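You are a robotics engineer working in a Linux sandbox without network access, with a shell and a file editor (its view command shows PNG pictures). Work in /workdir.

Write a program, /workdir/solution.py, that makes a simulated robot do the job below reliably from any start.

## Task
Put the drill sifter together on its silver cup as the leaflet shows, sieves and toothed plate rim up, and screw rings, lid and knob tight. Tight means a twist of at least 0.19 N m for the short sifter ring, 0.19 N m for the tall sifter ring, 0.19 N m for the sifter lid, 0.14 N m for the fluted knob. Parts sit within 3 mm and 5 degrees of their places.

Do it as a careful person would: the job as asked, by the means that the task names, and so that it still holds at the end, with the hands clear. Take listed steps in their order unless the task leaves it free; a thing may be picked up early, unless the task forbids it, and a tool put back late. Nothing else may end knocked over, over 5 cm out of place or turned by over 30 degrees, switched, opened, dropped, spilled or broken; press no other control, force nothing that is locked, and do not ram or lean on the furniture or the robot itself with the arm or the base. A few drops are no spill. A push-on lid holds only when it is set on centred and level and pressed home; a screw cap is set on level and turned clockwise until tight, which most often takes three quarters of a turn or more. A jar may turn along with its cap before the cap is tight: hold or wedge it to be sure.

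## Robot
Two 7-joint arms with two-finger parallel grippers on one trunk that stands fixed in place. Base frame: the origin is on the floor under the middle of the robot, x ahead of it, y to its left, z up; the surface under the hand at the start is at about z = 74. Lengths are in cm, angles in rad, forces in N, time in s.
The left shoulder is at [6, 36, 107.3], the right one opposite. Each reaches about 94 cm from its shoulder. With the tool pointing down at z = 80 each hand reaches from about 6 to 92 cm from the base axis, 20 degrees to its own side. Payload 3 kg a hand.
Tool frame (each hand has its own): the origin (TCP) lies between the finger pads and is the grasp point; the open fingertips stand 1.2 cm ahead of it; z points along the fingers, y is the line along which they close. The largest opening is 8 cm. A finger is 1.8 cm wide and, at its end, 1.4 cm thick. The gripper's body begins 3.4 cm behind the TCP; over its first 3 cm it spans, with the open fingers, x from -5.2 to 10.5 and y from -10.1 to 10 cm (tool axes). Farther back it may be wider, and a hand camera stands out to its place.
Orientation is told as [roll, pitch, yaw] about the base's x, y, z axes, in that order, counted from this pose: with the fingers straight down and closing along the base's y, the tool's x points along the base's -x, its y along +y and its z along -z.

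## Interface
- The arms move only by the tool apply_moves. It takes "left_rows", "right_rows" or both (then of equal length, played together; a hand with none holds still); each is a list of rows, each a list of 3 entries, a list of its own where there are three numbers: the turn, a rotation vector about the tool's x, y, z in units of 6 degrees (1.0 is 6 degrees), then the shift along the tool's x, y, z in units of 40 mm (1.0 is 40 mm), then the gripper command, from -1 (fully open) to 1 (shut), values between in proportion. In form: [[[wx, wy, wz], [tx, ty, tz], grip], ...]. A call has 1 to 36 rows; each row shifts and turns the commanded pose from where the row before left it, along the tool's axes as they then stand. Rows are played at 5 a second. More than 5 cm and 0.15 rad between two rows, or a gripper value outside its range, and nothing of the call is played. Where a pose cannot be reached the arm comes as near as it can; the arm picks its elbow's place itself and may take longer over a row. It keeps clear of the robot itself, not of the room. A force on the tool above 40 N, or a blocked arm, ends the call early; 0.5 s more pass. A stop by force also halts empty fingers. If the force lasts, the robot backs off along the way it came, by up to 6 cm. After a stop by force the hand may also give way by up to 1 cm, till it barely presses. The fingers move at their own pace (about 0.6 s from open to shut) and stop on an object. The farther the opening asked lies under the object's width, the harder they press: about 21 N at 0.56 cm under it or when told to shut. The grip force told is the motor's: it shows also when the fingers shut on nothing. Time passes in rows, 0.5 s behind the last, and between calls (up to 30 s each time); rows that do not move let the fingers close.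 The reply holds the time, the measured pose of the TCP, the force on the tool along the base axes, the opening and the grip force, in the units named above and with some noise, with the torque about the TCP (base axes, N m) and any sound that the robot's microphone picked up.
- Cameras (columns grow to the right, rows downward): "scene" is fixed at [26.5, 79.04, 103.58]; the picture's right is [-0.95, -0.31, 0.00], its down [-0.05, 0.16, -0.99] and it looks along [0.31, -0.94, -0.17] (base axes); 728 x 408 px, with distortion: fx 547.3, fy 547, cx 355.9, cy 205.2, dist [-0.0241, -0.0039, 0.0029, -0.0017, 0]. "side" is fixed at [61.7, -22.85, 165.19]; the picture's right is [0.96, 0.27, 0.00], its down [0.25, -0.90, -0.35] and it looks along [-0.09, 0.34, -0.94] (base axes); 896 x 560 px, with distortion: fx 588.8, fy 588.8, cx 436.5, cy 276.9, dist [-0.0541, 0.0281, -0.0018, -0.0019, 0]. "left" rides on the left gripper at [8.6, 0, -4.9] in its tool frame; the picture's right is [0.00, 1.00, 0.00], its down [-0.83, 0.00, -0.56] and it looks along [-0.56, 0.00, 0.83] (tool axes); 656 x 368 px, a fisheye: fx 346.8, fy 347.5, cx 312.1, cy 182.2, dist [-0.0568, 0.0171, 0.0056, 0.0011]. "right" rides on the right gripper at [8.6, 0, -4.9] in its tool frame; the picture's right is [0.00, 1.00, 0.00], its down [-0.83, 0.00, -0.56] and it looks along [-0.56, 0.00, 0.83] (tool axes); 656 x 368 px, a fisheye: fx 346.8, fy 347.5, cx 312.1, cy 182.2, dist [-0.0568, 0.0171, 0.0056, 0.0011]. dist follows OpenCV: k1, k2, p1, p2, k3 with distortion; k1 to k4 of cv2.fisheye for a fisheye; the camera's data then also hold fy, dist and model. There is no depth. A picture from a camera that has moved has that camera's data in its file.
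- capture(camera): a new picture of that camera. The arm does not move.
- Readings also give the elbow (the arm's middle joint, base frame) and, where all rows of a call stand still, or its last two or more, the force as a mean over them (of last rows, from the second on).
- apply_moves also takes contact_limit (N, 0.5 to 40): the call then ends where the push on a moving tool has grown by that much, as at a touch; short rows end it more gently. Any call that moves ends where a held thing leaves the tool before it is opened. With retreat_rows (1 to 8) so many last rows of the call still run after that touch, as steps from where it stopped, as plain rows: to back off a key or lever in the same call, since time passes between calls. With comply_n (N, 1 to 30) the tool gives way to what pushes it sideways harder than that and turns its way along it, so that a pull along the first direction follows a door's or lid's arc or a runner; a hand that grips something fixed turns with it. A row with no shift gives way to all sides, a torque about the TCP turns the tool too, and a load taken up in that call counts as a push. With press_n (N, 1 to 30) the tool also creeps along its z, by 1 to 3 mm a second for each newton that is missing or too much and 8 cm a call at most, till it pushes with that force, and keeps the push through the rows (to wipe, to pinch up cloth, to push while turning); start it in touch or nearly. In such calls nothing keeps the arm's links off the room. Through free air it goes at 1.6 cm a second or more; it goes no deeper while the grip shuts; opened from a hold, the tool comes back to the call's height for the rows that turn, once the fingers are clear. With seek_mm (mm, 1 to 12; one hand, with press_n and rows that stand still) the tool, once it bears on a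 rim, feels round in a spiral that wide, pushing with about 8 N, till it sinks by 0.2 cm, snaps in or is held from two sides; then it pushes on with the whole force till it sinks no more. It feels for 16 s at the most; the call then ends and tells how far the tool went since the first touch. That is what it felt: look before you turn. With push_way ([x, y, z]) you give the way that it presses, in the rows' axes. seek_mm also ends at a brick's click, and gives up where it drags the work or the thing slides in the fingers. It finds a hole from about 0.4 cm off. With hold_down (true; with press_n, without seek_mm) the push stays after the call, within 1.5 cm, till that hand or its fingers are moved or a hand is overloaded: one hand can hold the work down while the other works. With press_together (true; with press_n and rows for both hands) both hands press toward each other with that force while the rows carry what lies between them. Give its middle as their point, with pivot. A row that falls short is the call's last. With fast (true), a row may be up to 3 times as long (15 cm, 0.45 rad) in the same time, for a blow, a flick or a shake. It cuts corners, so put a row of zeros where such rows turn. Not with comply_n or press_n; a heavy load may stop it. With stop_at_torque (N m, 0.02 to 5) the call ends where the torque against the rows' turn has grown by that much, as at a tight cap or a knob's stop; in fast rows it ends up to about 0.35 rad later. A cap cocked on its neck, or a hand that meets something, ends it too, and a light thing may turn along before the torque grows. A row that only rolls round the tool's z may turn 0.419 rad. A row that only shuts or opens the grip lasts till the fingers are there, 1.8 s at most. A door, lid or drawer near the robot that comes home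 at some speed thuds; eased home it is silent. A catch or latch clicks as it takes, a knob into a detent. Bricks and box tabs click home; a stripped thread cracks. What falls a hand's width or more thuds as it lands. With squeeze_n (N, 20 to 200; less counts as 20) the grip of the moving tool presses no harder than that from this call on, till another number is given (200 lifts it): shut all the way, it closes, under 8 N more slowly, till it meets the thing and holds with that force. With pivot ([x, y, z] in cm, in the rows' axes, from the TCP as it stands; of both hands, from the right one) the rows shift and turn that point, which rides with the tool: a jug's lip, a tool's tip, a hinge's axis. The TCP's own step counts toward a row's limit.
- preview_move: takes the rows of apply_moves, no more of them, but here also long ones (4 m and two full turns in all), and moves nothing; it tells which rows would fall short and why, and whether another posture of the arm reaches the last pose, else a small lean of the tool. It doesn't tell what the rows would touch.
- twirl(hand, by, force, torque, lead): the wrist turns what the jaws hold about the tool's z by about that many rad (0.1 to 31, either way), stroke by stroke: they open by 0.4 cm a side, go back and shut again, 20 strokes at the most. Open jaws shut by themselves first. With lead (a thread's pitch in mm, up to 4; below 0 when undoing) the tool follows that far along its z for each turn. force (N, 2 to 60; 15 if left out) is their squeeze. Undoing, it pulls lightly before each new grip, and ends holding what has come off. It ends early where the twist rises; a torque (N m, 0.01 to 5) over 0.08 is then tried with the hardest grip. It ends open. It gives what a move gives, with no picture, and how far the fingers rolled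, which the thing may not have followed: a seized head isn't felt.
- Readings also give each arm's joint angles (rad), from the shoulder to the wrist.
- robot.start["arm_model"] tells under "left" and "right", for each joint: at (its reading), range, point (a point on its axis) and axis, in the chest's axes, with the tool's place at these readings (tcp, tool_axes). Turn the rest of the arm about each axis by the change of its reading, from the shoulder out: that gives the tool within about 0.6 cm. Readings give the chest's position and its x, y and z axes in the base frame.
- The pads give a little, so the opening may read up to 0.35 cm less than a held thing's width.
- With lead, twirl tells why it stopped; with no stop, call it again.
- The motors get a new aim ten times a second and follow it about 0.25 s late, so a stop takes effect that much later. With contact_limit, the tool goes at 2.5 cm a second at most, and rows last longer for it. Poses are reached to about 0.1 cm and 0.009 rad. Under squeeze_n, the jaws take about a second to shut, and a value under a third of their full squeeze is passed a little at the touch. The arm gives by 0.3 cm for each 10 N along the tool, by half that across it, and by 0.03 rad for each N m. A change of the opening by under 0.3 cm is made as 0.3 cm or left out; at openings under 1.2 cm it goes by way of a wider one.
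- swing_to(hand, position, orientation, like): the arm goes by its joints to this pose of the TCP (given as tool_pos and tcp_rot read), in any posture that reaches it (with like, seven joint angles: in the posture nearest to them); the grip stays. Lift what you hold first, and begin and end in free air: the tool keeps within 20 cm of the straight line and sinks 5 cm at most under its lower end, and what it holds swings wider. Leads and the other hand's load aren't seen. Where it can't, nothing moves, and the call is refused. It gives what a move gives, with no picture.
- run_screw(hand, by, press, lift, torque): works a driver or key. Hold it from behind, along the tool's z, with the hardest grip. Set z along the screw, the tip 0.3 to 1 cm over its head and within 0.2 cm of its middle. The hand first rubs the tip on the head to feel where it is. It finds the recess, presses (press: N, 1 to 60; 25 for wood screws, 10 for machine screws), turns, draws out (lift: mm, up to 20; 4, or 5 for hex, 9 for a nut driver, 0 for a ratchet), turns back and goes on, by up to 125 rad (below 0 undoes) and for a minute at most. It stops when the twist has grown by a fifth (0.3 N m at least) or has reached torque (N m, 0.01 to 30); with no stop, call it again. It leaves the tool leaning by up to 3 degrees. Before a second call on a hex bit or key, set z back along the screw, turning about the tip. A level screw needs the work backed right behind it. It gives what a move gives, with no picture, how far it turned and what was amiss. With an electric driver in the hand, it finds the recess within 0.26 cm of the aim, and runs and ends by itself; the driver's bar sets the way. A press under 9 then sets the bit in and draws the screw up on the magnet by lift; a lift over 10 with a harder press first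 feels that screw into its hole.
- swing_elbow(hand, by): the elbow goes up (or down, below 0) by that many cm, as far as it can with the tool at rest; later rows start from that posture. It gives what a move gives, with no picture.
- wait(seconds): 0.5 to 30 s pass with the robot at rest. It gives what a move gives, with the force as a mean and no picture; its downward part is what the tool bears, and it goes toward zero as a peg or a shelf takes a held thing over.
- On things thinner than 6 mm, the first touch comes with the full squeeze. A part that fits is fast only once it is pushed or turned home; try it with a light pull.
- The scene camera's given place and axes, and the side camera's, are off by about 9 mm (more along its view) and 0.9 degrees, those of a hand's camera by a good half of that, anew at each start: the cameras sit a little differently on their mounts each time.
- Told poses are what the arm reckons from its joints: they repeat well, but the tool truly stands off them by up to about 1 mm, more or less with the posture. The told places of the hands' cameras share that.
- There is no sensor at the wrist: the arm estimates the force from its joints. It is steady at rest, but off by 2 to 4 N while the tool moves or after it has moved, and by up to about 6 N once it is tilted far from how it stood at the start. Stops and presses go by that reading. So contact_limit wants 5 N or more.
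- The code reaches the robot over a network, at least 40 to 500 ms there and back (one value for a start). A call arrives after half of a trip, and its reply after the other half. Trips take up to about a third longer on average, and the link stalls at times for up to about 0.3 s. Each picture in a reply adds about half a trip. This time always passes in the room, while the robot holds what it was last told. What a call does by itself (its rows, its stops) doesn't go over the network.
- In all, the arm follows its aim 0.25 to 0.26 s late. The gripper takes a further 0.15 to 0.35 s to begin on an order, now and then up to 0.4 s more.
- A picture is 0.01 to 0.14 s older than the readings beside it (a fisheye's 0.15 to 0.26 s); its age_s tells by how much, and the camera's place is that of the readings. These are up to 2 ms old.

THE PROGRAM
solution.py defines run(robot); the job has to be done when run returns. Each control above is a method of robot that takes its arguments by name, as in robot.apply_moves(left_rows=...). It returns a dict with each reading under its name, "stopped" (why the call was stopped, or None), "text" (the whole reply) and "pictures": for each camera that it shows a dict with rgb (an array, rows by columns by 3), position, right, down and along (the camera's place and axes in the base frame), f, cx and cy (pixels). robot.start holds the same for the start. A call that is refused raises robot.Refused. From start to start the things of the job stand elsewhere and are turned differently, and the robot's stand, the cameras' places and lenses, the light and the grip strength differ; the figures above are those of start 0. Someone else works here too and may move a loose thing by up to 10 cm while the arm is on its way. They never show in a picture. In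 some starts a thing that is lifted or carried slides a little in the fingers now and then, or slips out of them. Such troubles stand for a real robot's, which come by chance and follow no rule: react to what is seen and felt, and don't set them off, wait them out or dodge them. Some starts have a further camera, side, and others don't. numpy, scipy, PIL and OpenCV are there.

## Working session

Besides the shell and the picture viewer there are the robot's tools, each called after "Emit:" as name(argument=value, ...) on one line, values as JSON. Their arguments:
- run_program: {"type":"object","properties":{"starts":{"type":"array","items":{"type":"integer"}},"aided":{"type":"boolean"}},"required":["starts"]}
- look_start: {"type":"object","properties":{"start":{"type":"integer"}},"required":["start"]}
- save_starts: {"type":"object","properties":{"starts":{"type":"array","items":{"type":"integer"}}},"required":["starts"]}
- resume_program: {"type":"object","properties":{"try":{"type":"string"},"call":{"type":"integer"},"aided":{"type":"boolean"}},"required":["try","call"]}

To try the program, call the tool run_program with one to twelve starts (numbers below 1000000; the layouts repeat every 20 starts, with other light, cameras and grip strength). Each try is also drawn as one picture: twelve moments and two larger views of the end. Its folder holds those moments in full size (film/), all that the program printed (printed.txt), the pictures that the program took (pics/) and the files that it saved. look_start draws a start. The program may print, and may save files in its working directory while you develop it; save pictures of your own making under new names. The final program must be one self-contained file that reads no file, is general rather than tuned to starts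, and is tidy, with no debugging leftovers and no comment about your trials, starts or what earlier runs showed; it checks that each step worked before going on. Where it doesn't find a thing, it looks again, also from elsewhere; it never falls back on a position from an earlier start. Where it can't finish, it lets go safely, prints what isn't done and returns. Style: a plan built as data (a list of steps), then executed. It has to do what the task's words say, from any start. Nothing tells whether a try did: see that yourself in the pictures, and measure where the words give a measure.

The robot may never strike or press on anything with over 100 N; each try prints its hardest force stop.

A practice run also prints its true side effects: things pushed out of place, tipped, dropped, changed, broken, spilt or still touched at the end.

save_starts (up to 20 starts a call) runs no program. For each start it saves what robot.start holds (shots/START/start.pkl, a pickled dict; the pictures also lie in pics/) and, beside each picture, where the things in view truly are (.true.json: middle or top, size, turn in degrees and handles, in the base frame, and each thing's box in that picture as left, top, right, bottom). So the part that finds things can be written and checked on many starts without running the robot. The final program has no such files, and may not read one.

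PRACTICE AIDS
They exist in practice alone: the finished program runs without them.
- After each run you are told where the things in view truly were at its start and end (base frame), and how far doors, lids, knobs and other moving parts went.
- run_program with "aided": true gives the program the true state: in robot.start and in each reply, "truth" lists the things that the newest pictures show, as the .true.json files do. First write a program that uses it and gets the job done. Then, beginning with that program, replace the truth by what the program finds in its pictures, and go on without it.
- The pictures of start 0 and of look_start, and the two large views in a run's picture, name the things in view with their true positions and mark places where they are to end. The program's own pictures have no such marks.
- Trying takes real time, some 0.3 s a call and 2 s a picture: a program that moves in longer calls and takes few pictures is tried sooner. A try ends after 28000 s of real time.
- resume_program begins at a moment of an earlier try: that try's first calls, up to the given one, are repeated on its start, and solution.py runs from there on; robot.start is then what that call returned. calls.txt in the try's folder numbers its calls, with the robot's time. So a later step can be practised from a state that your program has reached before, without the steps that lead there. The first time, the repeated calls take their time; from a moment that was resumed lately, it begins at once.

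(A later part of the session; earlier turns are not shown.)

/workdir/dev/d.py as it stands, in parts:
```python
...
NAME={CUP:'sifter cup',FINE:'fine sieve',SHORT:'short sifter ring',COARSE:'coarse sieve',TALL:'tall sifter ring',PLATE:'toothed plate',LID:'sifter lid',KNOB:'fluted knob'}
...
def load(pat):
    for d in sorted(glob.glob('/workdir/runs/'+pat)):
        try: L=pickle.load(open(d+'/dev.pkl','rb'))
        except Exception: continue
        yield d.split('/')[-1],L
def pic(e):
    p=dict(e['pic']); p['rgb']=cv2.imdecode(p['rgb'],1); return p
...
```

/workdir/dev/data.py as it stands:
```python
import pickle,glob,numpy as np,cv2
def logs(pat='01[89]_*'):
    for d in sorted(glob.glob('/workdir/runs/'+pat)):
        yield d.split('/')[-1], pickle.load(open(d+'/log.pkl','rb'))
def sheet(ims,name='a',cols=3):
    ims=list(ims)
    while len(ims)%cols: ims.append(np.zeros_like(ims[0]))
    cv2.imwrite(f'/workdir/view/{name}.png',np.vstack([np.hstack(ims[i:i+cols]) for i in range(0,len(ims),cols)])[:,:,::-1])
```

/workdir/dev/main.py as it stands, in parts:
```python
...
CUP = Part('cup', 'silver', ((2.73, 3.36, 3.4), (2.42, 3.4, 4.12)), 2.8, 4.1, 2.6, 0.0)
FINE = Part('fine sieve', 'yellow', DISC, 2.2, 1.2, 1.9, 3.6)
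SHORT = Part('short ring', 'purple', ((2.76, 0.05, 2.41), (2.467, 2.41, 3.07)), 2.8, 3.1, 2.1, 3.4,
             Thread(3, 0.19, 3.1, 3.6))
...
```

Emit:
run_program(starts=[0,1,3,5,7,24,34,36], aided=true)

```text
start 0: the program ran to its end; ended at 389 s after 222 calls; force stops 0; side effects: none; picture: runs/022_start0/film.png
truly, at the start (base frame, cm): sifter cup middle [65.1, 24.3, 76.0], turned -107.0 degrees; fine sieve middle [63.7, -18.4, 74.6], turned -90.0 degrees; coarse sieve middle [64.5, -6.3, 74.6], turned 76.0 degrees; toothed plate middle [63.6, 5.4, 74.6], turned -98.0 degrees; short sifter ring middle [52.1, 16.4, 75.5], turned -169.0 degrees; tall sifter ring middle [55.0, -3.3, 76.0], turned 52.0 degrees; sifter lid middle [53.0, -12.9, 75.4], turned -62.0 degrees; fluted knob middle [45.1, 22.2, 75.0], turned 129.0 degrees; leaflet middle [81.9, 1.8, 87.3], turned -90.0 degrees
truly, at the end (base frame, cm): sifter cup middle [65.1, 24.3, 76.0], turned -107.0 degrees; fine sieve middle [63.7, -18.4, 74.6], turned -90.0 degrees; coarse sieve middle [64.5, -6.3, 74.6], turned 76.0 degrees; toothed plate middle [63.6, 5.4, 74.6], turned -98.0 degrees; short sifter ring middle [52.1, 16.4, 75.5], turned -169.0 degrees; tall sifter ring middle [55.0, -3.3, 76.0], turned 52.0 degrees; sifter lid middle [53.0, -12.9, 75.4], turned -62.0 degrees; fluted knob middle [45.1, 22.2, 75.0], turned 129.0 degrees; teal t-shirt middle [57.6, -61.0, 76.4], its own corners (two of the hem, then the upper outer ends) [[56.9, -58.0, 74.1], [55.7, -60.2, 74.1], [59.9, -65.9, 74.1], [49.6, -59.4, 74.7]], the middle of its top edge [63.7, -60.9, 75.0], 23% lying open; leaflet middle [81.9, 1.8, 87.3], turned -90.0 degrees
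END ['cup']

start 1: the program ran to its end; ended at 180 s after 84 calls; force stops 1, the hardest at 40 N; side effects: none; picture: runs/022_start1/film.png
truly, at the start (base frame, cm): sifter cup middle [53.7, 4.1, 76.0], turned -106.0 degrees; fine sieve middle [51.0, -24.5, 74.6], turned -57.0 degrees; coarse sieve middle [45.9, 10.3, 74.6], turned -174.0 degrees; toothed plate middle [35.6, 18.6, 74.6], turned 25.0 degrees; short sifter ring middle [50.8, -4.9, 75.5], turned -179.0 degrees; tall sifter ring middle [50.1, 20.4, 76.0], turned -79.0 degrees; sifter lid middle [32.8, -28.0, 75.4], turned 25.0 degrees; fluted knob middle [39.8, -1.7, 75.0], turned -82.0 degrees; leaflet middle [70.4, -1.9, 87.3], turned -92.0 degrees; teal t-shirt middle [47.6, -61.0, 76.4], its own corners (two of the hem, then the upper outer ends) [[46.9, -58.0, 74.1], [45.7, -60.2, 74.1], [49.9, -65.9, 74.1], [39.6, -59.4, 74.7]], the middle of its top edge [53.7, -60.9, 75.0], 23% lying open
truly, at the end (base frame, cm): sifter cup middle [43.3, -14.8, 76.0], turned -150.0 degrees; fine sieve middle [43.3, -14.8, 78.2], turned -64.0 degrees; coarse sieve middle [45.9, 10.3, 74.6], turned -174.0 degrees; toothed plate middle [35.6, 18.6, 74.6], turned 25.0 degrees; short sifter ring middle [43.3, -14.8, 79.0], turned -138.0 degrees; tall sifter ring middle [50.1, 20.4, 76.0], turned -79.0 degrees; sifter lid middle [32.8, -28.0, 75.4], turned 25.0 degrees; fluted knob middle [39.8, -1.7, 75.0], turned -82.0 degrees; leaflet middle [70.4, -1.9, 87.3], turned -92.0 degrees
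END shor+78 ['cup', 'fine ', 'short']

start 3: the program ran to its end; ended at 216 s after 84 calls; force stops 0; side effects: none; picture: runs/022_start3/film.png
truly, at the start (base frame, cm): sifter cup middle [68.5, 18.1, 76.0], turned -172.0 degrees; fine sieve middle [70.8, 9.6, 74.6], turned 32.0 degrees; coarse sieve middle [53.9, 6.9, 74.6], turned -67.0 degrees; toothed plate middle [54.4, 36.4, 74.6], turned 83.0 degrees; short sifter ring middle [65.4, -12.7, 75.5], turned -138.0 degrees; tall sifter ring middle [72.8, 36.8, 76.0], turned 118.0 degrees; sifter lid middle [51.2, 23.7, 75.4], turned -107.0 degrees; fluted knob middle [59.0, 25.1, 75.0], turned -23.0 degrees; teal t-shirt middle [62.6, -46.0, 76.4], its own corners (two of the hem, then the upper outer ends) [[61.9, -43.0, 74.1], [60.7, -45.2, 74.1], [64.9, -50.9, 74.1], [54.6, -44.4, 74.7]], the middle of its top edge [68.7, -45.9, 75.0], 23% lying open; leaflet middle [87.3, 9.8, 87.3], turned -90.0 degrees
truly, at the end (base frame, cm): sifter cup middle [54.5, -5.7, 76.0], turned 68.0 degrees; fine sieve middle [54.5, -5.7, 78.2], turned -125.0 degrees; coarse sieve middle [53.9, 6.9, 74.6], turned -67.0 degrees; toothed plate middle [54.4, 36.4, 74.6], turned 83.0 degrees; short sifter ring middle [54.5, -5.7, 79.0], turned 131.0 degrees; tall sifter ring middle [72.8, 36.8, 76.0], turned 118.0 degrees; sifter lid middle [51.2, 23.7, 75.4], turned -107.0 degrees; fluted knob middle [59.0, 25.1, 75.0], turned -23.0 degrees; leaflet middle [87.3, 9.8, 87.3], turned -90.0 degrees; teal t-shirt middle [62.6, -46.0, 76.4], its own corners (two of the hem, then the upper outer ends) [[61.9, -43.0, 74.1], [60.7, -45.2, 74.1], [64.9, -50.9, 74.1], [54.6, -44.4, 74.7]], the middle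 of its top edge [68.7, -45.9, 75.0], 23% lying open
END shor+14 ['cup', 'fine ', 'short']

start 5: the program ran to its end; ended at 201 s after 89 calls; force stops 0; side effects: none; picture: runs/022_start5/film.png
truly, at the start (base frame, cm): sifter cup middle [53.9, 5.6, 76.0], turned 112.0 degrees; fine sieve middle [53.3, -3.4, 74.6], turned 117.0 degrees; coarse sieve middle [45.0, -16.4, 74.6], turned 63.0 degrees; toothed plate middle [58.4, 19.6, 74.6], turned -140.0 degrees; short sifter ring middle [39.5, -4.8, 75.5], turned 74.0 degrees; tall sifter ring middle [44.0, 17.9, 76.0], turned -143.0 degrees; sifter lid middle [52.5, -24.3, 75.4], turned 173.0 degrees; fluted knob middle [39.5, 2.7, 75.0], turned -51.0 degrees; leaflet middle [76.3, 8.0, 87.3], turned -88.0 degrees; teal t-shirt middle [52.6, -61.0, 76.4], its own corners (two of the hem, then the upper outer ends) [[51.9, -58.0, 74.1], [50.7, -60.2, 74.1], [54.9, -65.9, 74.1], [44.6, -59.4, 74.7]], the middle of its top edge [58.7, -60.9, 75.0], 23% lying open
truly, at the end (base frame, cm): sifter cup middle [51.7, 4.3, 76.0], turned 60.0 degrees; fine sieve middle [51.7, 4.2, 78.6], turned -134.0 degrees; coarse sieve middle [45.0, -16.4, 74.6], turned 63.0 degrees; toothed plate middle [58.4, 19.6, 74.6], turned -140.0 degrees; short sifter ring middle [51.7, 4.3, 79.2], turned 135.0 degrees; tall sifter ring middle [44.0, 17.9, 76.0], turned -143.0 degrees; sifter lid middle [52.5, -24.3, 75.4], turned 173.0 degrees; fluted knob middle [39.5, 2.7, 75.0], turned -51.0 degrees; leaflet middle [76.3, 8.0, 87.3], turned -88.0 degrees; teal t-shirt middle [52.6, -61.0, 76.4], its own corners (two of the hem, then the upper outer ends) [[51.9, -58.0, 74.1], [50.7, -60.2, 74.1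], [54.9, -65.9, 74.1], [44.6, -59.4, 74.7]], the middle of its top edge [58.7, -60.9, 75.0], 23% lying open
END shor+92 ['cup', 'fine ', 'short']

start 7: the program ran to its end; ended at 177 s after 77 calls; force stops 0; side effects: none; picture: runs/022_start7/film.png
truly, at the start (base frame, cm): sifter cup middle [43.2, 5.5, 76.0], turned -27.0 degrees; fine sieve middle [49.7, -15.0, 74.6], turned -122.0 degrees; coarse sieve middle [54.8, 22.4, 74.6], turned 100.0 degrees; toothed plate middle [55.4, 30.7, 74.6], turned -135.0 degrees; short sifter ring middle [44.0, 22.7, 75.5], turned 15.0 degrees; tall sifter ring middle [60.7, 14.4, 76.0], turned -10.0 degrees; sifter lid middle [46.9, -5.1, 75.4], turned 21.0 degrees; fluted knob middle [61.1, 5.3, 75.0], turned 69.0 degrees; leaflet middle [77.0, 5.0, 87.3], turned -93.0 degrees
truly, at the end (base frame, cm): sifter cup middle [43.9, 6.6, 76.0], turned 122.0 degrees; fine sieve middle [43.9, 6.6, 78.2], turned 44.0 degrees; coarse sieve middle [54.8, 22.4, 74.6], turned 100.0 degrees; toothed plate middle [55.4, 30.7, 74.6], turned -135.0 degrees; short sifter ring middle [43.9, 6.6, 79.0], turned 164.0 degrees; tall sifter ring middle [60.7, 14.4, 76.0], turned -10.0 degrees; sifter lid middle [46.9, -5.1, 75.4], turned 21.0 degrees; fluted knob middle [61.1, 5.3, 75.0], turned 69.0 degrees; leaflet middle [77.0, 5.0, 87.3], turned -93.0 degrees; teal t-shirt middle [52.6, -51.0, 76.4], its own corners (two of the hem, then the upper outer ends) [[51.9, -48.0, 74.1], [50.7, -50.2, 74.1], [55.0, -55.9, 74.1], [44.6, -49.3, 74.7]], the middle of its top edge [58.7, -50.9, 75.0], 23% lying open
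END shor+0 ['cup', 'fine ', 'short']

start 24: the program ran to its end; ended at 404 s after 260 calls; force stops 0; side effects: none; picture: runs/022_start24/film.png
truly, at the start (base frame, cm): sifter cup middle [53.1, -18.4, 76.0], turned -111.0 degrees; fine sieve middle [52.6, 13.6, 74.6], turned 153.0 degrees; coarse sieve middle [66.8, 16.8, 74.6], turned -126.0 degrees; toothed plate middle [67.2, 6.5, 74.6], turned -106.0 degrees; short sifter ring middle [52.4, -4.4, 75.5], turned 83.0 degrees; tall sifter ring middle [66.2, 25.4, 76.0], turned 60.0 degrees; sifter lid middle [62.1, -8.8, 75.4], turned 5.0 degrees; fluted knob middle [59.0, 8.2, 75.0], turned 75.0 degrees; leaflet middle [85.1, 6.2, 87.3], turned -91.0 degrees; teal t-shirt middle [62.6, -61.0, 76.4], its own corners (two of the hem, then the upper outer ends) [[61.9, -58.0, 74.1], [60.7, -60.2, 74.1], [65.0, -65.9, 74.1], [54.6, -59.3, 74.7]], the middle of its top edge [68.7, -60.9, 75.0], 23% lying open
truly, at the end (base frame, cm): sifter cup middle [53.1, -18.4, 76.0], turned -111.0 degrees; fine sieve middle [52.6, 13.6, 74.6], turned 153.0 degrees; coarse sieve middle [66.8, 16.8, 74.6], turned -126.0 degrees; toothed plate middle [67.2, 6.5, 74.6], turned -106.0 degrees; short sifter ring middle [52.4, -4.4, 75.5], turned 83.0 degrees; tall sifter ring middle [66.2, 25.4, 76.0], turned 60.0 degrees; sifter lid middle [62.1, -8.8, 75.4], turned 5.0 degrees; fluted knob middle [59.0, 8.2, 75.0], turned 75.0 degrees; leaflet middle [85.1, 6.2, 87.3], turned -91.0 degrees; teal t-shirt middle [62.6, -61.0, 76.4], its own corners (two of the hem, then the upper outer ends) [[61.9, -58.0, 74.1], [60.7, -60.2, 74.1], [65.0, -65.9, 74.1], [54.6, -59.3, 74.7]], the middle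 of its top edge [68.7, -60.9, 75.0], 23% lying open
END ['cup']

start 34: the program ran to its end; ended at 171 s after 77 calls; force stops 0; side effects: none; picture: runs/022_start34/film.png
truly, at the start (base frame, cm): sifter cup middle [55.4, 17.1, 76.0], turned -91.0 degrees; fine sieve middle [50.9, -3.9, 74.6], turned 76.0 degrees; coarse sieve middle [65.4, -6.4, 74.6], turned 169.0 degrees; toothed plate middle [53.8, 25.7, 74.6], turned 106.0 degrees; short sifter ring middle [61.8, 2.5, 75.5], turned -74.0 degrees; tall sifter ring middle [72.7, 22.8, 76.0], turned 27.0 degrees; sifter lid middle [59.4, -15.2, 75.4], turned 70.0 degrees; fluted knob middle [73.1, 8.2, 75.0], turned 71.0 degrees; leaflet middle [88.0, 6.6, 87.3], turned -90.0 degrees
truly, at the end (base frame, cm): sifter cup middle [52.9, 10.9, 76.0], turned 58.0 degrees; fine sieve middle [52.8, 10.9, 78.2], turned -126.0 degrees; coarse sieve middle [65.4, -6.4, 74.6], turned 169.0 degrees; toothed plate middle [53.8, 25.7, 74.6], turned 106.0 degrees; short sifter ring middle [52.9, 10.9, 79.0], turned 66.0 degrees; tall sifter ring middle [72.7, 22.8, 76.0], turned 27.0 degrees; sifter lid middle [59.4, -15.2, 75.4], turned 70.0 degrees; fluted knob middle [73.1, 8.2, 75.0], turned 71.0 degrees; leaflet middle [88.0, 6.6, 87.3], turned -90.0 degrees; teal t-shirt middle [62.6, -56.0, 76.4], its own corners (two of the hem, then the upper outer ends) [[61.9, -53.0, 74.1], [60.7, -55.2, 74.1], [64.9, -60.9, 74.1], [54.6, -54.4, 74.7]], the middle of its top edge [68.7, -55.9, 75.0], 23% lying open
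END shor+6 ['cup', 'fine ', 'short']

start 36: the program ran to its end; ended at 75 s after 52 calls; force stops 0; side effects: none; picture: runs/022_start36/film.png
truly, at the start (base frame, cm): sifter cup middle [59.8, -15.5, 76.0], turned -47.0 degrees; fine sieve middle [73.5, -24.0, 74.6], turned 117.0 degrees; coarse sieve middle [42.1, 16.5, 74.6], turned 18.0 degrees; toothed plate middle [61.7, 12.5, 74.6], turned 139.0 degrees; short sifter ring middle [47.3, -6.8, 75.5], turned -148.0 degrees; tall sifter ring middle [52.0, 15.8, 76.0], turned 84.0 degrees; sifter lid middle [55.4, 2.8, 75.4], turned -29.0 degrees; fluted knob middle [67.6, 5.1, 75.0], turned -179.0 degrees; leaflet middle [82.2, 2.6, 87.3], turned -90.0 degrees; teal t-shirt middle [57.6, -61.0, 76.4], its own corners (two of the hem, then the upper outer ends) [[56.9, -58.0, 74.1], [55.7, -60.2, 74.1], [59.9, -65.9, 74.1], [49.6, -59.4, 74.7]], the middle of its top edge [63.7, -60.9, 75.0], 23% lying open
truly, at the end (base frame, cm): sifter cup middle [58.3, -12.1, 76.0], turned -46.0 degrees; fine sieve middle [73.5, -24.0, 74.6], turned 117.0 degrees; coarse sieve middle [42.1, 16.5, 74.6], turned 18.0 degrees; toothed plate middle [61.7, 12.5, 74.6], turned 139.0 degrees; short sifter ring middle [47.3, -6.8, 75.5], turned -148.0 degrees; tall sifter ring middle [52.0, 15.8, 76.0], turned 84.0 degrees; sifter lid middle [55.4, 2.8, 75.4], turned -29.0 degrees; fluted knob middle [67.6, 5.1, 75.0], turned -179.0 degrees; leaflet middle [82.2, 2.6, 87.3], turned -90.0 degrees; teal t-shirt middle [57.6, -61.0, 76.4], its own corners (two of the hem, then the upper outer ends) [[56.9, -58.0, 74.1], [55.7, -60.2, 74.1], [59.9, -65.9, 74.1], [49.6, -59.4, 74.7]], the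 middle of its top edge [63.7, -60.9, 75.0], 23% lying open
END ['cup']
```

```bash
cd /workdir/runs; for s in 0 1 3 5 7 24 34 36; do echo "== $s"; grep -v "survey\| cal " 022_start$s/dev.txt | cut -c1-200 | awk '!seen[substr($0,index($0,"]"))]++' | head -24; done
```

```text
== 0
lay_in: the left camera could not be calibrated
END ['cup']
== 1
[24 t34] grip left cup True [53.68, 4.14, 74.0] cup[53.7, 4.1] z74.0 t0 y-106 w 5.51 27.4 [-0.23, 0.09, 0.18, 0.0, -0.0]
[29 t45] set down [42.0, -16.0] cup[41.9, -15.9] z74.0 t0 y-105
[45 t72] grip right fine sieve True [51.01, -24.34, 74.0] fine s[50.9, -24.3] z74.0 t0 y-56 w 4.26 27.3 [-0.09, 0.1, 0.08, 0.0, -0.0]
[48 t78]   over False off [-0.2, 0.0] z 78.6 t 0
[49 t96] seat right F-0.6 M0.05 est [41.77, -15.84, 77.41] fine s[41.7, -15.9] z77.6 t0 y-28 cup[41.7, -15.9] z74.0 t0 y-110
[52 t98] DONE fine s[41.7, -15.9] z77.6 t0 y-28 site [41.77, -15.84] cup[41.7, -15.9] z74.0 t0 y-110
[57 t105] grip right short ring True [50.84, -4.78, 74.0] short [50.8, -4.7] z74.0 t0 y-180 w 5.48 26.8 [-0.09, 0.09, 0.26, 0.0, -0.04]
[60 t112]   over False off [0.0, 0.2] z 79.1 t 1
[61 t130] seat right F2.9 M0.06 est [41.83, -15.74, 78.0] short [41.8, -15.8] z78.0 t0 y-162 cup[41.8, -15.8] z74.0 t0 y-96
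[67 t144]   s18 h0.41 F17.2 M0.03 shor-8 e [0.3, 0.3] cupyaw -107.0 
[71 t154]   s18 h0.26 F15.9 M-0.02 shor+75 e [0.4, 0.1] cupyaw -124.0 
[75 t165]   s18 h0.08 F18.6 M0.04 shor+162 e [0.5, -0.2] cupyaw -148.0 
   ! call 79 ['_run_code', 'screw_on', 'stroke'] stopped in row 2 (right hand): the force on the tool passed its limit at 40 N (the readings are from after the stop); the commanded pose is now the mea
[79 t171]   s18 h0.12 F1.5 M0.15 shor+162 e [-0.1, -0.2] cupyaw -148.0 stopped in row 2 (right hand): the force on the tool passed 
[83 t178]   s30 h0.05 F28.6 M0.12 shor+78 e [0.1, 0.1] cupyaw -150.0 
screw_on: the right hand fell short
END shor+78 ['cup', 'fine ', 'short']
== 3
[24 t44] grip left cup True [68.43, 18.14, 74.0] cup[68.4, 18.0] z74.0 t0 y-171 w 5.56 28.3 [-0.16, -0.09, 0.16, 0.0, -0.02]
[29 t56] set down [54.0, -6.0] cup[53.9, -6.0] z74.0 t0 y-174
[34 t64] grip left fine sieve True [70.8, 9.5, 74.0] fine s[70.8, 9.5] z74.0 t0 y33 w 4.24 27.4 [0.0, -0.08, -0.01, 0.0, -0.0]
[37 t72]   over False off [0.0, 0.0] z 78.3 t 1
   ^ call 38 ['seat', 'note']: fine sieve in hand [0.11, -0.07, -1.37, 0.07] -> [0.08, -0.01, -1.11, 0.0]
[38 t90] seat left F7.0 M-0.28 est [53.79, -5.87, 77.38] fine s[53.8, -5.9] z77.6 t0 y-9 cup[53.8, -6.0] z74.0 t0 y-176
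[41 t94] DONE fine s[53.8, -5.9] z77.6 t0 y-9 site [53.79, -5.87] cup[53.8, -6.0] z74.0 t0 y-176
[57 t124] grip right short ring True [65.24, -12.83, 74.0] short [65.4, -12.7] z74.0 t0 y-138 w 5.54 27.7 [-0.14, -0.08, 0.4, 0.0, -0.08]
[60 t132]   over False off [0.0, 0.1] z 79.3 t 0
[61 t150] seat right F5.9 M-0.14 est [53.77, -6.02, 77.94] short [53.9, -5.9] z78.0 t0 y-125 cup[53.9, -5.9] z74.0 t0 y-174
[67 t166]   s18 h0.40 F20.1 M0.01 shor-8 e [0.3, 0.2] cupyaw 172.0 
[71 t178]   s18 h0.23 F18.4 M-0.06 shor+61 e [0.1, 0.1] cupyaw 166.0 
[75 t189]   s18 h0.07 F18.3 M0.07 shor+123 e [0.2, 0.1] cupyaw 166.0 
[79 t200]   s18 h-0.01 F17.9 M-0.13 shor+15 e [0.3, 0.4] cupyaw 1.0 
[83 t211]   s18 h0.01 F18.0 M0.19 shor+14 e [0.3, 0.3] cupyaw 68.0 
screw_on: the right hand fell short
END shor+14 ['cup', 'fine ', 'short']
== 5
[34 t47] grip left fine sieve True [53.11, -3.43, 74.0] fine s[53.2, -3.5] z74.0 t0 y117 w 4.29 22.2 [-0.06, -0.04, 0.07, 0.0, -0.0]
[37 t53]   over False off [-0.1, -0.1] z 78.6 t 0
[38 t71] seat left F3.9 M-0.01 est [53.66, 5.28, 77.42] fine s[53.8, 5.3] z77.6 t0 y123 cup[53.8, 5.3] z74.0 t0 y106
[41 t74] DONE fine s[53.8, 5.3] z77.6 t0 y123 site [53.66, 5.28] cup[53.8, 5.3] z74.0 t0 y106
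[46 t81] grip left short ring True [39.25, -4.85, 74.0] short [39.4, -4.9] z74.0 t0 y74 w 5.54 21.9 [0.04, -0.07, 0.47, 0.0, -0.2]
[48 t83]   slide [-0.17, -0.03, 0.0, 0.0, 0.06] short [53.8, 5.3] z86.9 t0 y86
[49 t88]   over False off [-0.2, 0.0] z 79.2 t 0
[50 t106] seat left F3.4 M0.03 est [53.38, 5.09, 77.87] short [53.5, 5.1] z78.0 t0 y91 cup[53.5, 5.1] z74.0 t0 y108
[56 t120]   s18 h0.43 F18.3 M-0.04 shor+56 e [-0.0, -0.2] cupyaw 40.0 
[60 t130]   s18 h0.29 F18.9 M-0.03 shor+134 e [0.0, -0.1] cupyaw 25.0 
[64 t140]   s18 h0.26 F19.0 M0.14 shor+99 e [-0.1, 0.0] cupyaw 130.0 
[68 t150]   s18 h0.26 F16.9 M0.0 shor+97 e [0.0, 0.0] cupyaw -159.0 
[72 t160]   s18 h0.27 F17.3 M0.0 shor+95 e [-0.0, 0.1] cupyaw -89.0 
[76 t170]   s18 h0.26 F18.1 M0.09 shor+94 e [-0.3, 0.5] cupyaw 3.0 
[80 t180]   s18 h0.25 F18.6 M0.0 shor+94 e [0.1, 0.2] cupyaw 70.0 
[84 t190]   s18 h0.26 F18.9 M0.0 shor+94 e [0.1, 0.2] cupyaw 136.0 
[88 t199]   s30 h0.24 F28.7 M0.06 shor+92 e [0.7, -0.3] cupyaw 60.0 
screw_on: the left hand fell short
END shor+92 ['cup', 'fine ', 'short']
== 7
[24 t37] grip left cup True [43.09, 5.29, 74.0] cup[43.2, 5.4] z74.0 t0 y-27 w 5.49 35.0 [-0.09, -0.05, 0.09, 0.0, -0.01]
[26 t39]   slide [0.05, -0.04, -0.26, 0.0, 0.05] cup[44.0, 8.1] z79.6 t0 y-24
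[29 t46] set down [44.0, 8.0] cup[44.0, 8.1] z74.0 t0 y-24
[34 t52] grip left fine sieve True [49.7, -15.26, 74.0] fine s[49.6, -15.0] z74.0 t0 y-121 w 4.25 34.8 [-0.12, -0.04, 0.1, 0.0, -0.02]
[37 t59]   over False off [-0.2, 0.1] z 78.5 t 0
[38 t77] seat left F4.9 M-0.02 est [43.87, 7.89, 77.47] fine s[43.8, 8.2] z77.6 t0 y-118 cup[43.8, 8.1] z74.0 t0 y-28
[41 t80] DONE fine s[43.7, 8.2] z77.6 t0 y-118 site [43.87, 7.89] cup[43.8, 8.1] z74.0 t0 y-27
[46 t87] grip left short ring True [44.05, 22.53, 74.0] short [44.0, 22.6] z74.0 t0 y16 w 5.52 34.9 [-0.12, -0.07, 0.25, 0.0, -0.06]
[49 t94]   over False off [0.0, 0.1] z 79.2 t 0
[50 t112] seat left F2.8 M0.12 est [43.76, 8.08, 77.92] short [43.7, 8.2] z78.0 t0 y16 cup[43.7, 8.2] z74.0 t0 y-26
[56 t125]   s18 h0.50 F14.5 M0.06 shor-12 e [0.2, -0.1] cupyaw -37.0 
[60 t136]   s18 h0.33 F15.1 M0.06 shor+67 e [0.1, -0.1] cupyaw -51.0 
[64 t146]   s18 h0.19 F16.0 M-0.03 shor+148 e [-0.0, -0.2] cupyaw -70.0 
[68 t156]   s18 h0.13 F20.0 M0.11 shor+14 e [0.0, 0.0] cupyaw 127.0 
[72 t166]   s18 h0.12 F18.0 M-0.03 shor+13 e [-0.1, 0.1] cupyaw -166.0 
[76 t175]   s30 h0.10 F32.1 M0.17 shor+0 e [0.5, -0.2] cupyaw 122.0 
screw_on: the left hand fell short
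END shor+0 ['cup', 'fine ', 'short']
== 24
lay_in: the left camera could not be calibrated
END ['cup']
== 34
[24 t35] grip left cup True [55.32, 17.16, 74.0] cup[55.4, 17.1] z74.0 t0 y-91 w 5.62 22.2 [0.0, 0.0, 0.0, 0.0, 0.0]
[29 t43] set down [52.0, 12.0] cup[52.1, 12.0] z74.0 t0 y-92
[34 t49] grip left fine sieve True [50.96, -3.85, 74.0] fine s[51.0, -3.8] z74.0 t0 y75 w 4.25 22.0 [-0.07, 0.06, 0.04, 0.0, -0.0]
[37 t56]   over False off [0.0, 0.0] z 78.4 t 0
[38 t74] seat left F5.2 M-0.09 est [52.13, 12.1, 77.44] fine s[52.1, 12.1] z77.6 t0 y74 cup[52.1, 12.1] z74.0 t0 y-98
[41 t76] DONE fine s[52.1, 12.1] z77.6 t0 y74 site [52.13, 12.1] cup[52.1, 12.0] z74.0 t0 y-98
[46 t82] grip left short ring True [61.76, 2.58, 74.0] short [61.8, 2.6] z74.0 t0 y-74 w 5.58 22.0 [-0.13, 0.05, 0.47, 0.0, -0.14]
[49 t88]   over False off [0.0, -0.1] z 79.1 t 0
[50 t106] seat left F5.3 M0.11 est [51.93, 11.91, 77.96] short [52.0, 11.9] z78.0 t0 y-95 cup[52.0, 11.9] z74.0 t0 y-97
[56 t120]   s18 h0.39 F20.1 M0.03 shor-16 e [0.1, -0.2] cupyaw -104.0 
[60 t130]   s18 h0.25 F18.1 M-0.01 shor+50 e [0.2, -0.1] cupyaw -108.0 
[64 t140]   s18 h0.09 F17.2 M0.08 shor+122 e [0.1, -0.2] cupyaw -117.0 
[68 t150]   s18 h0.02 F15.6 M0.2 shor+19 e [0.2, 0.1] cupyaw 48.0 
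[72 t160]   s18 h0.02 F20.3 M0.22 shor+17 e [-0.0, -0.0] cupyaw 120.0 
[76 t168]   s30 h0.01 F29.7 M0.18 shor+7 e [0.9, -0.4] cupyaw 58.0 
screw_on: the left hand fell short
END shor+6 ['cup', 'fine ', 'short']
== 36
[24 t34] grip left cup True [59.73, -15.34, 74.0] cup[59.9, -15.5] z74.0 t0 y-48 w 5.59 41.8 [-0.12, 0.14, -0.02, 0.0, 0.05]
[29 t42] set down [58.0, -12.0] cup[58.2, -12.2] z74.0 t0 y-46
lay_in: there is no room to take the fine sieve
[35 t50] grip left cup True [58.13, -11.94, 74.0] cup[58.3, -12.0] z74.0 t0 y-46 w 5.59 41.9 [0.04, 0.12, -0.18, 0.0, 0.06]
[40 t58] set down [58.0, -12.0] cup[58.3, -12.1] z74.0 t0 y-46
[46 t66] grip left cup True [58.17, -11.92, 74.0] cup[58.4, -12.0] z74.0 t0 y-47 w 5.57 42.3 [0.02, 0.14, -0.08, 0.0, 0.04]
[48 t67]   slide [-0.53, -0.17, -0.49, 0.0, 0.17] cup[58.2, -12.2] z79.5 t0 y-47
END ['cup']
```

```bash
cd /workdir/dev; cat > u4.py <<'E'
from d import *
ims=[]
for n,L in load('022_start5'):
    for e in L:
        if 38<=e['n']<=62:
            f=lambda p:(e['T'][NAME[p]]['centre'],e['T'][NAME[p]]['tilt'],e['T'][NAME[p]]['yaw'])
            print(e['n'],e['at'][-1],f(CUP),f(FINE),f(SHORT),e['r']['left_tool_pos'] if e['kind']=='move' else '')
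        if e['kind']=='pic' and e['n'] in (41,48,54,58,62,86): ims.append(pic(e)['rgb'])
sheet(ims,'a',3)
E
python u4.py
```

```text
38 seat ([53.8, 5.3, 76.1], 0, 106.0) ([53.8, 5.3, 78.2], 0, 123.0) ([39.5, -4.8, 75.5], 0, 74.0) [53.69, 5.26, 79.32]
39 grip ([53.8, 5.3, 76.0], 0, 106.0) ([53.8, 5.3, 78.2], 0, 123.0) ([39.5, -4.8, 75.5], 0, 74.0) [53.67, 5.27, 79.3]
40 move ([53.8, 5.3, 76.0], 0, 106.0) ([53.8, 5.3, 78.2], 0, 123.0) ([39.5, -4.8, 75.5], 0, 74.0) [53.61, 5.36, 84.38]
41 close_look ([53.8, 5.3, 76.0], 0, 106.0) ([53.8, 5.3, 78.2], 0, 123.0) ([39.5, -4.8, 75.5], 0, 74.0) 
42 move ([53.8, 5.3, 76.0], 0, 106.0) ([53.8, 5.3, 78.2], 0, 123.0) ([39.5, -4.8, 75.5], 0, 74.0) [39.07, -4.94, 81.1]
43 close_look ([53.8, 5.3, 76.0], 0, 106.0) ([53.8, 5.3, 78.2], 0, 123.0) ([39.5, -4.8, 75.5], 0, 74.0) 
44 lower ([53.8, 5.3, 76.0], 0, 106.0) ([53.8, 5.3, 78.2], 0, 123.0) ([39.5, -4.8, 75.5], 0, 74.0) [39.25, -4.84, 76.13]
45 grip ([53.8, 5.3, 76.0], 0, 106.0) ([53.8, 5.3, 78.2], 0, 123.0) ([39.4, -4.9, 75.6], 0, 74.0) [39.26, -4.83, 76.13]
46 close_fingers ([53.8, 5.3, 76.0], 0, 106.0) ([53.8, 5.3, 78.2], 0, 123.0) ([39.4, -4.9, 75.6], 0, 74.0) 
47 move ([53.8, 5.3, 76.0], 0, 106.0) ([53.8, 5.3, 78.2], 0, 123.0) ([53.8, 5.3, 88.4], 0, 86.0) [53.7, 5.35, 89.0]
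48 look_at_stack ([53.8, 5.3, 76.0], 0, 106.0) ([53.8, 5.3, 78.2], 0, 123.0) ([53.8, 5.3, 88.4], 0, 86.0) 
49 lower ([53.8, 5.3, 76.0], 0, 106.0) ([53.8, 5.3, 78.2], 0, 123.0) ([53.6, 5.3, 80.7], 0, 85.0) [53.42, 5.27, 81.29]
50 seat ([53.5, 5.1, 76.1], 0, 108.0) ([53.6, 5.1, 78.6], 24, 123.0) ([53.5, 5.1, 79.6], 0, 91.0) [53.37, 5.09, 80.0]
51 screw_on ([53.4, 5.0, 76.0], 0, 54.0) ([53.4, 4.9, 78.6], 25, 59.0) ([53.4, 5.0, 79.5], 0, 4.0) [53.38, 5.06, 79.97]
52 grip ([53.4, 5.1, 76.0], 0, 54.0) ([53.4, 4.9, 78.6], 25, 59.0) ([53.4, 5.1, 79.5], 0, 4.0) [53.36, 5.07, 79.96]
53 move ([53.4, 5.1, 76.0], 0, 54.0) ([53.4, 4.9, 78.6], 25, 59.0) ([53.4, 5.1, 79.5], 0, 4.0) [53.32, 5.17, 84.36]
54 look_at_stack ([53.4, 5.1, 76.0], 0, 54.0) ([53.4, 4.9, 78.6], 25, 59.0) ([53.4, 5.1, 79.5], 0, 4.0) 
55 lower ([53.4, 5.1, 76.0], 0, 54.0) ([53.4, 4.9, 78.6], 25, 59.0) ([53.4, 5.1, 79.5], 0, 4.0) [53.2, 4.99, 82.52]
56 stroke ([53.2, 4.8, 76.0], 0, 40.0) ([53.1, 4.7, 78.6], 25, -42.0) ([53.2, 4.8, 79.4], 0, 79.0) [53.29, 4.63, 82.15]
57 move ([53.2, 4.8, 76.0], 0, 40.0) ([53.1, 4.7, 78.6], 25, -42.0) ([53.2, 4.8, 79.4], 0, 79.0) [53.19, 5.29, 83.82]
58 look_at_stack ([53.2, 4.8, 76.0], 0, 40.0) ([53.1, 4.7, 78.6], 25, -42.0) ([53.2, 4.8, 79.4], 0, 79.0) 
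59 lower ([53.2, 4.8, 76.0], 0, 40.0) ([53.1, 4.7, 78.6], 25, -42.0) ([53.2, 4.8, 79.4], 0, 79.0) [52.93, 4.67, 82.45]
60 stroke ([53.0, 4.6, 76.0], 0, 25.0) ([52.9, 4.5, 78.6], 25, -154.0) ([53.0, 4.6, 79.2], 0, 142.0) [52.88, 4.36, 82.01]
61 move ([53.0, 4.6, 76.0], 0, 25.0) ([52.9, 4.5, 78.6], 25, -153.0) ([53.0, 4.6, 79.2], 0, 142.0) [53.03, 5.01, 83.71]
62 look_at_stack ([53.0, 4.6, 76.0], 0, 25.0) ([52.9, 4.5, 78.6], 25, -153.0) ([53.0, 4.6, 79.2], 0, 142.0) 
```

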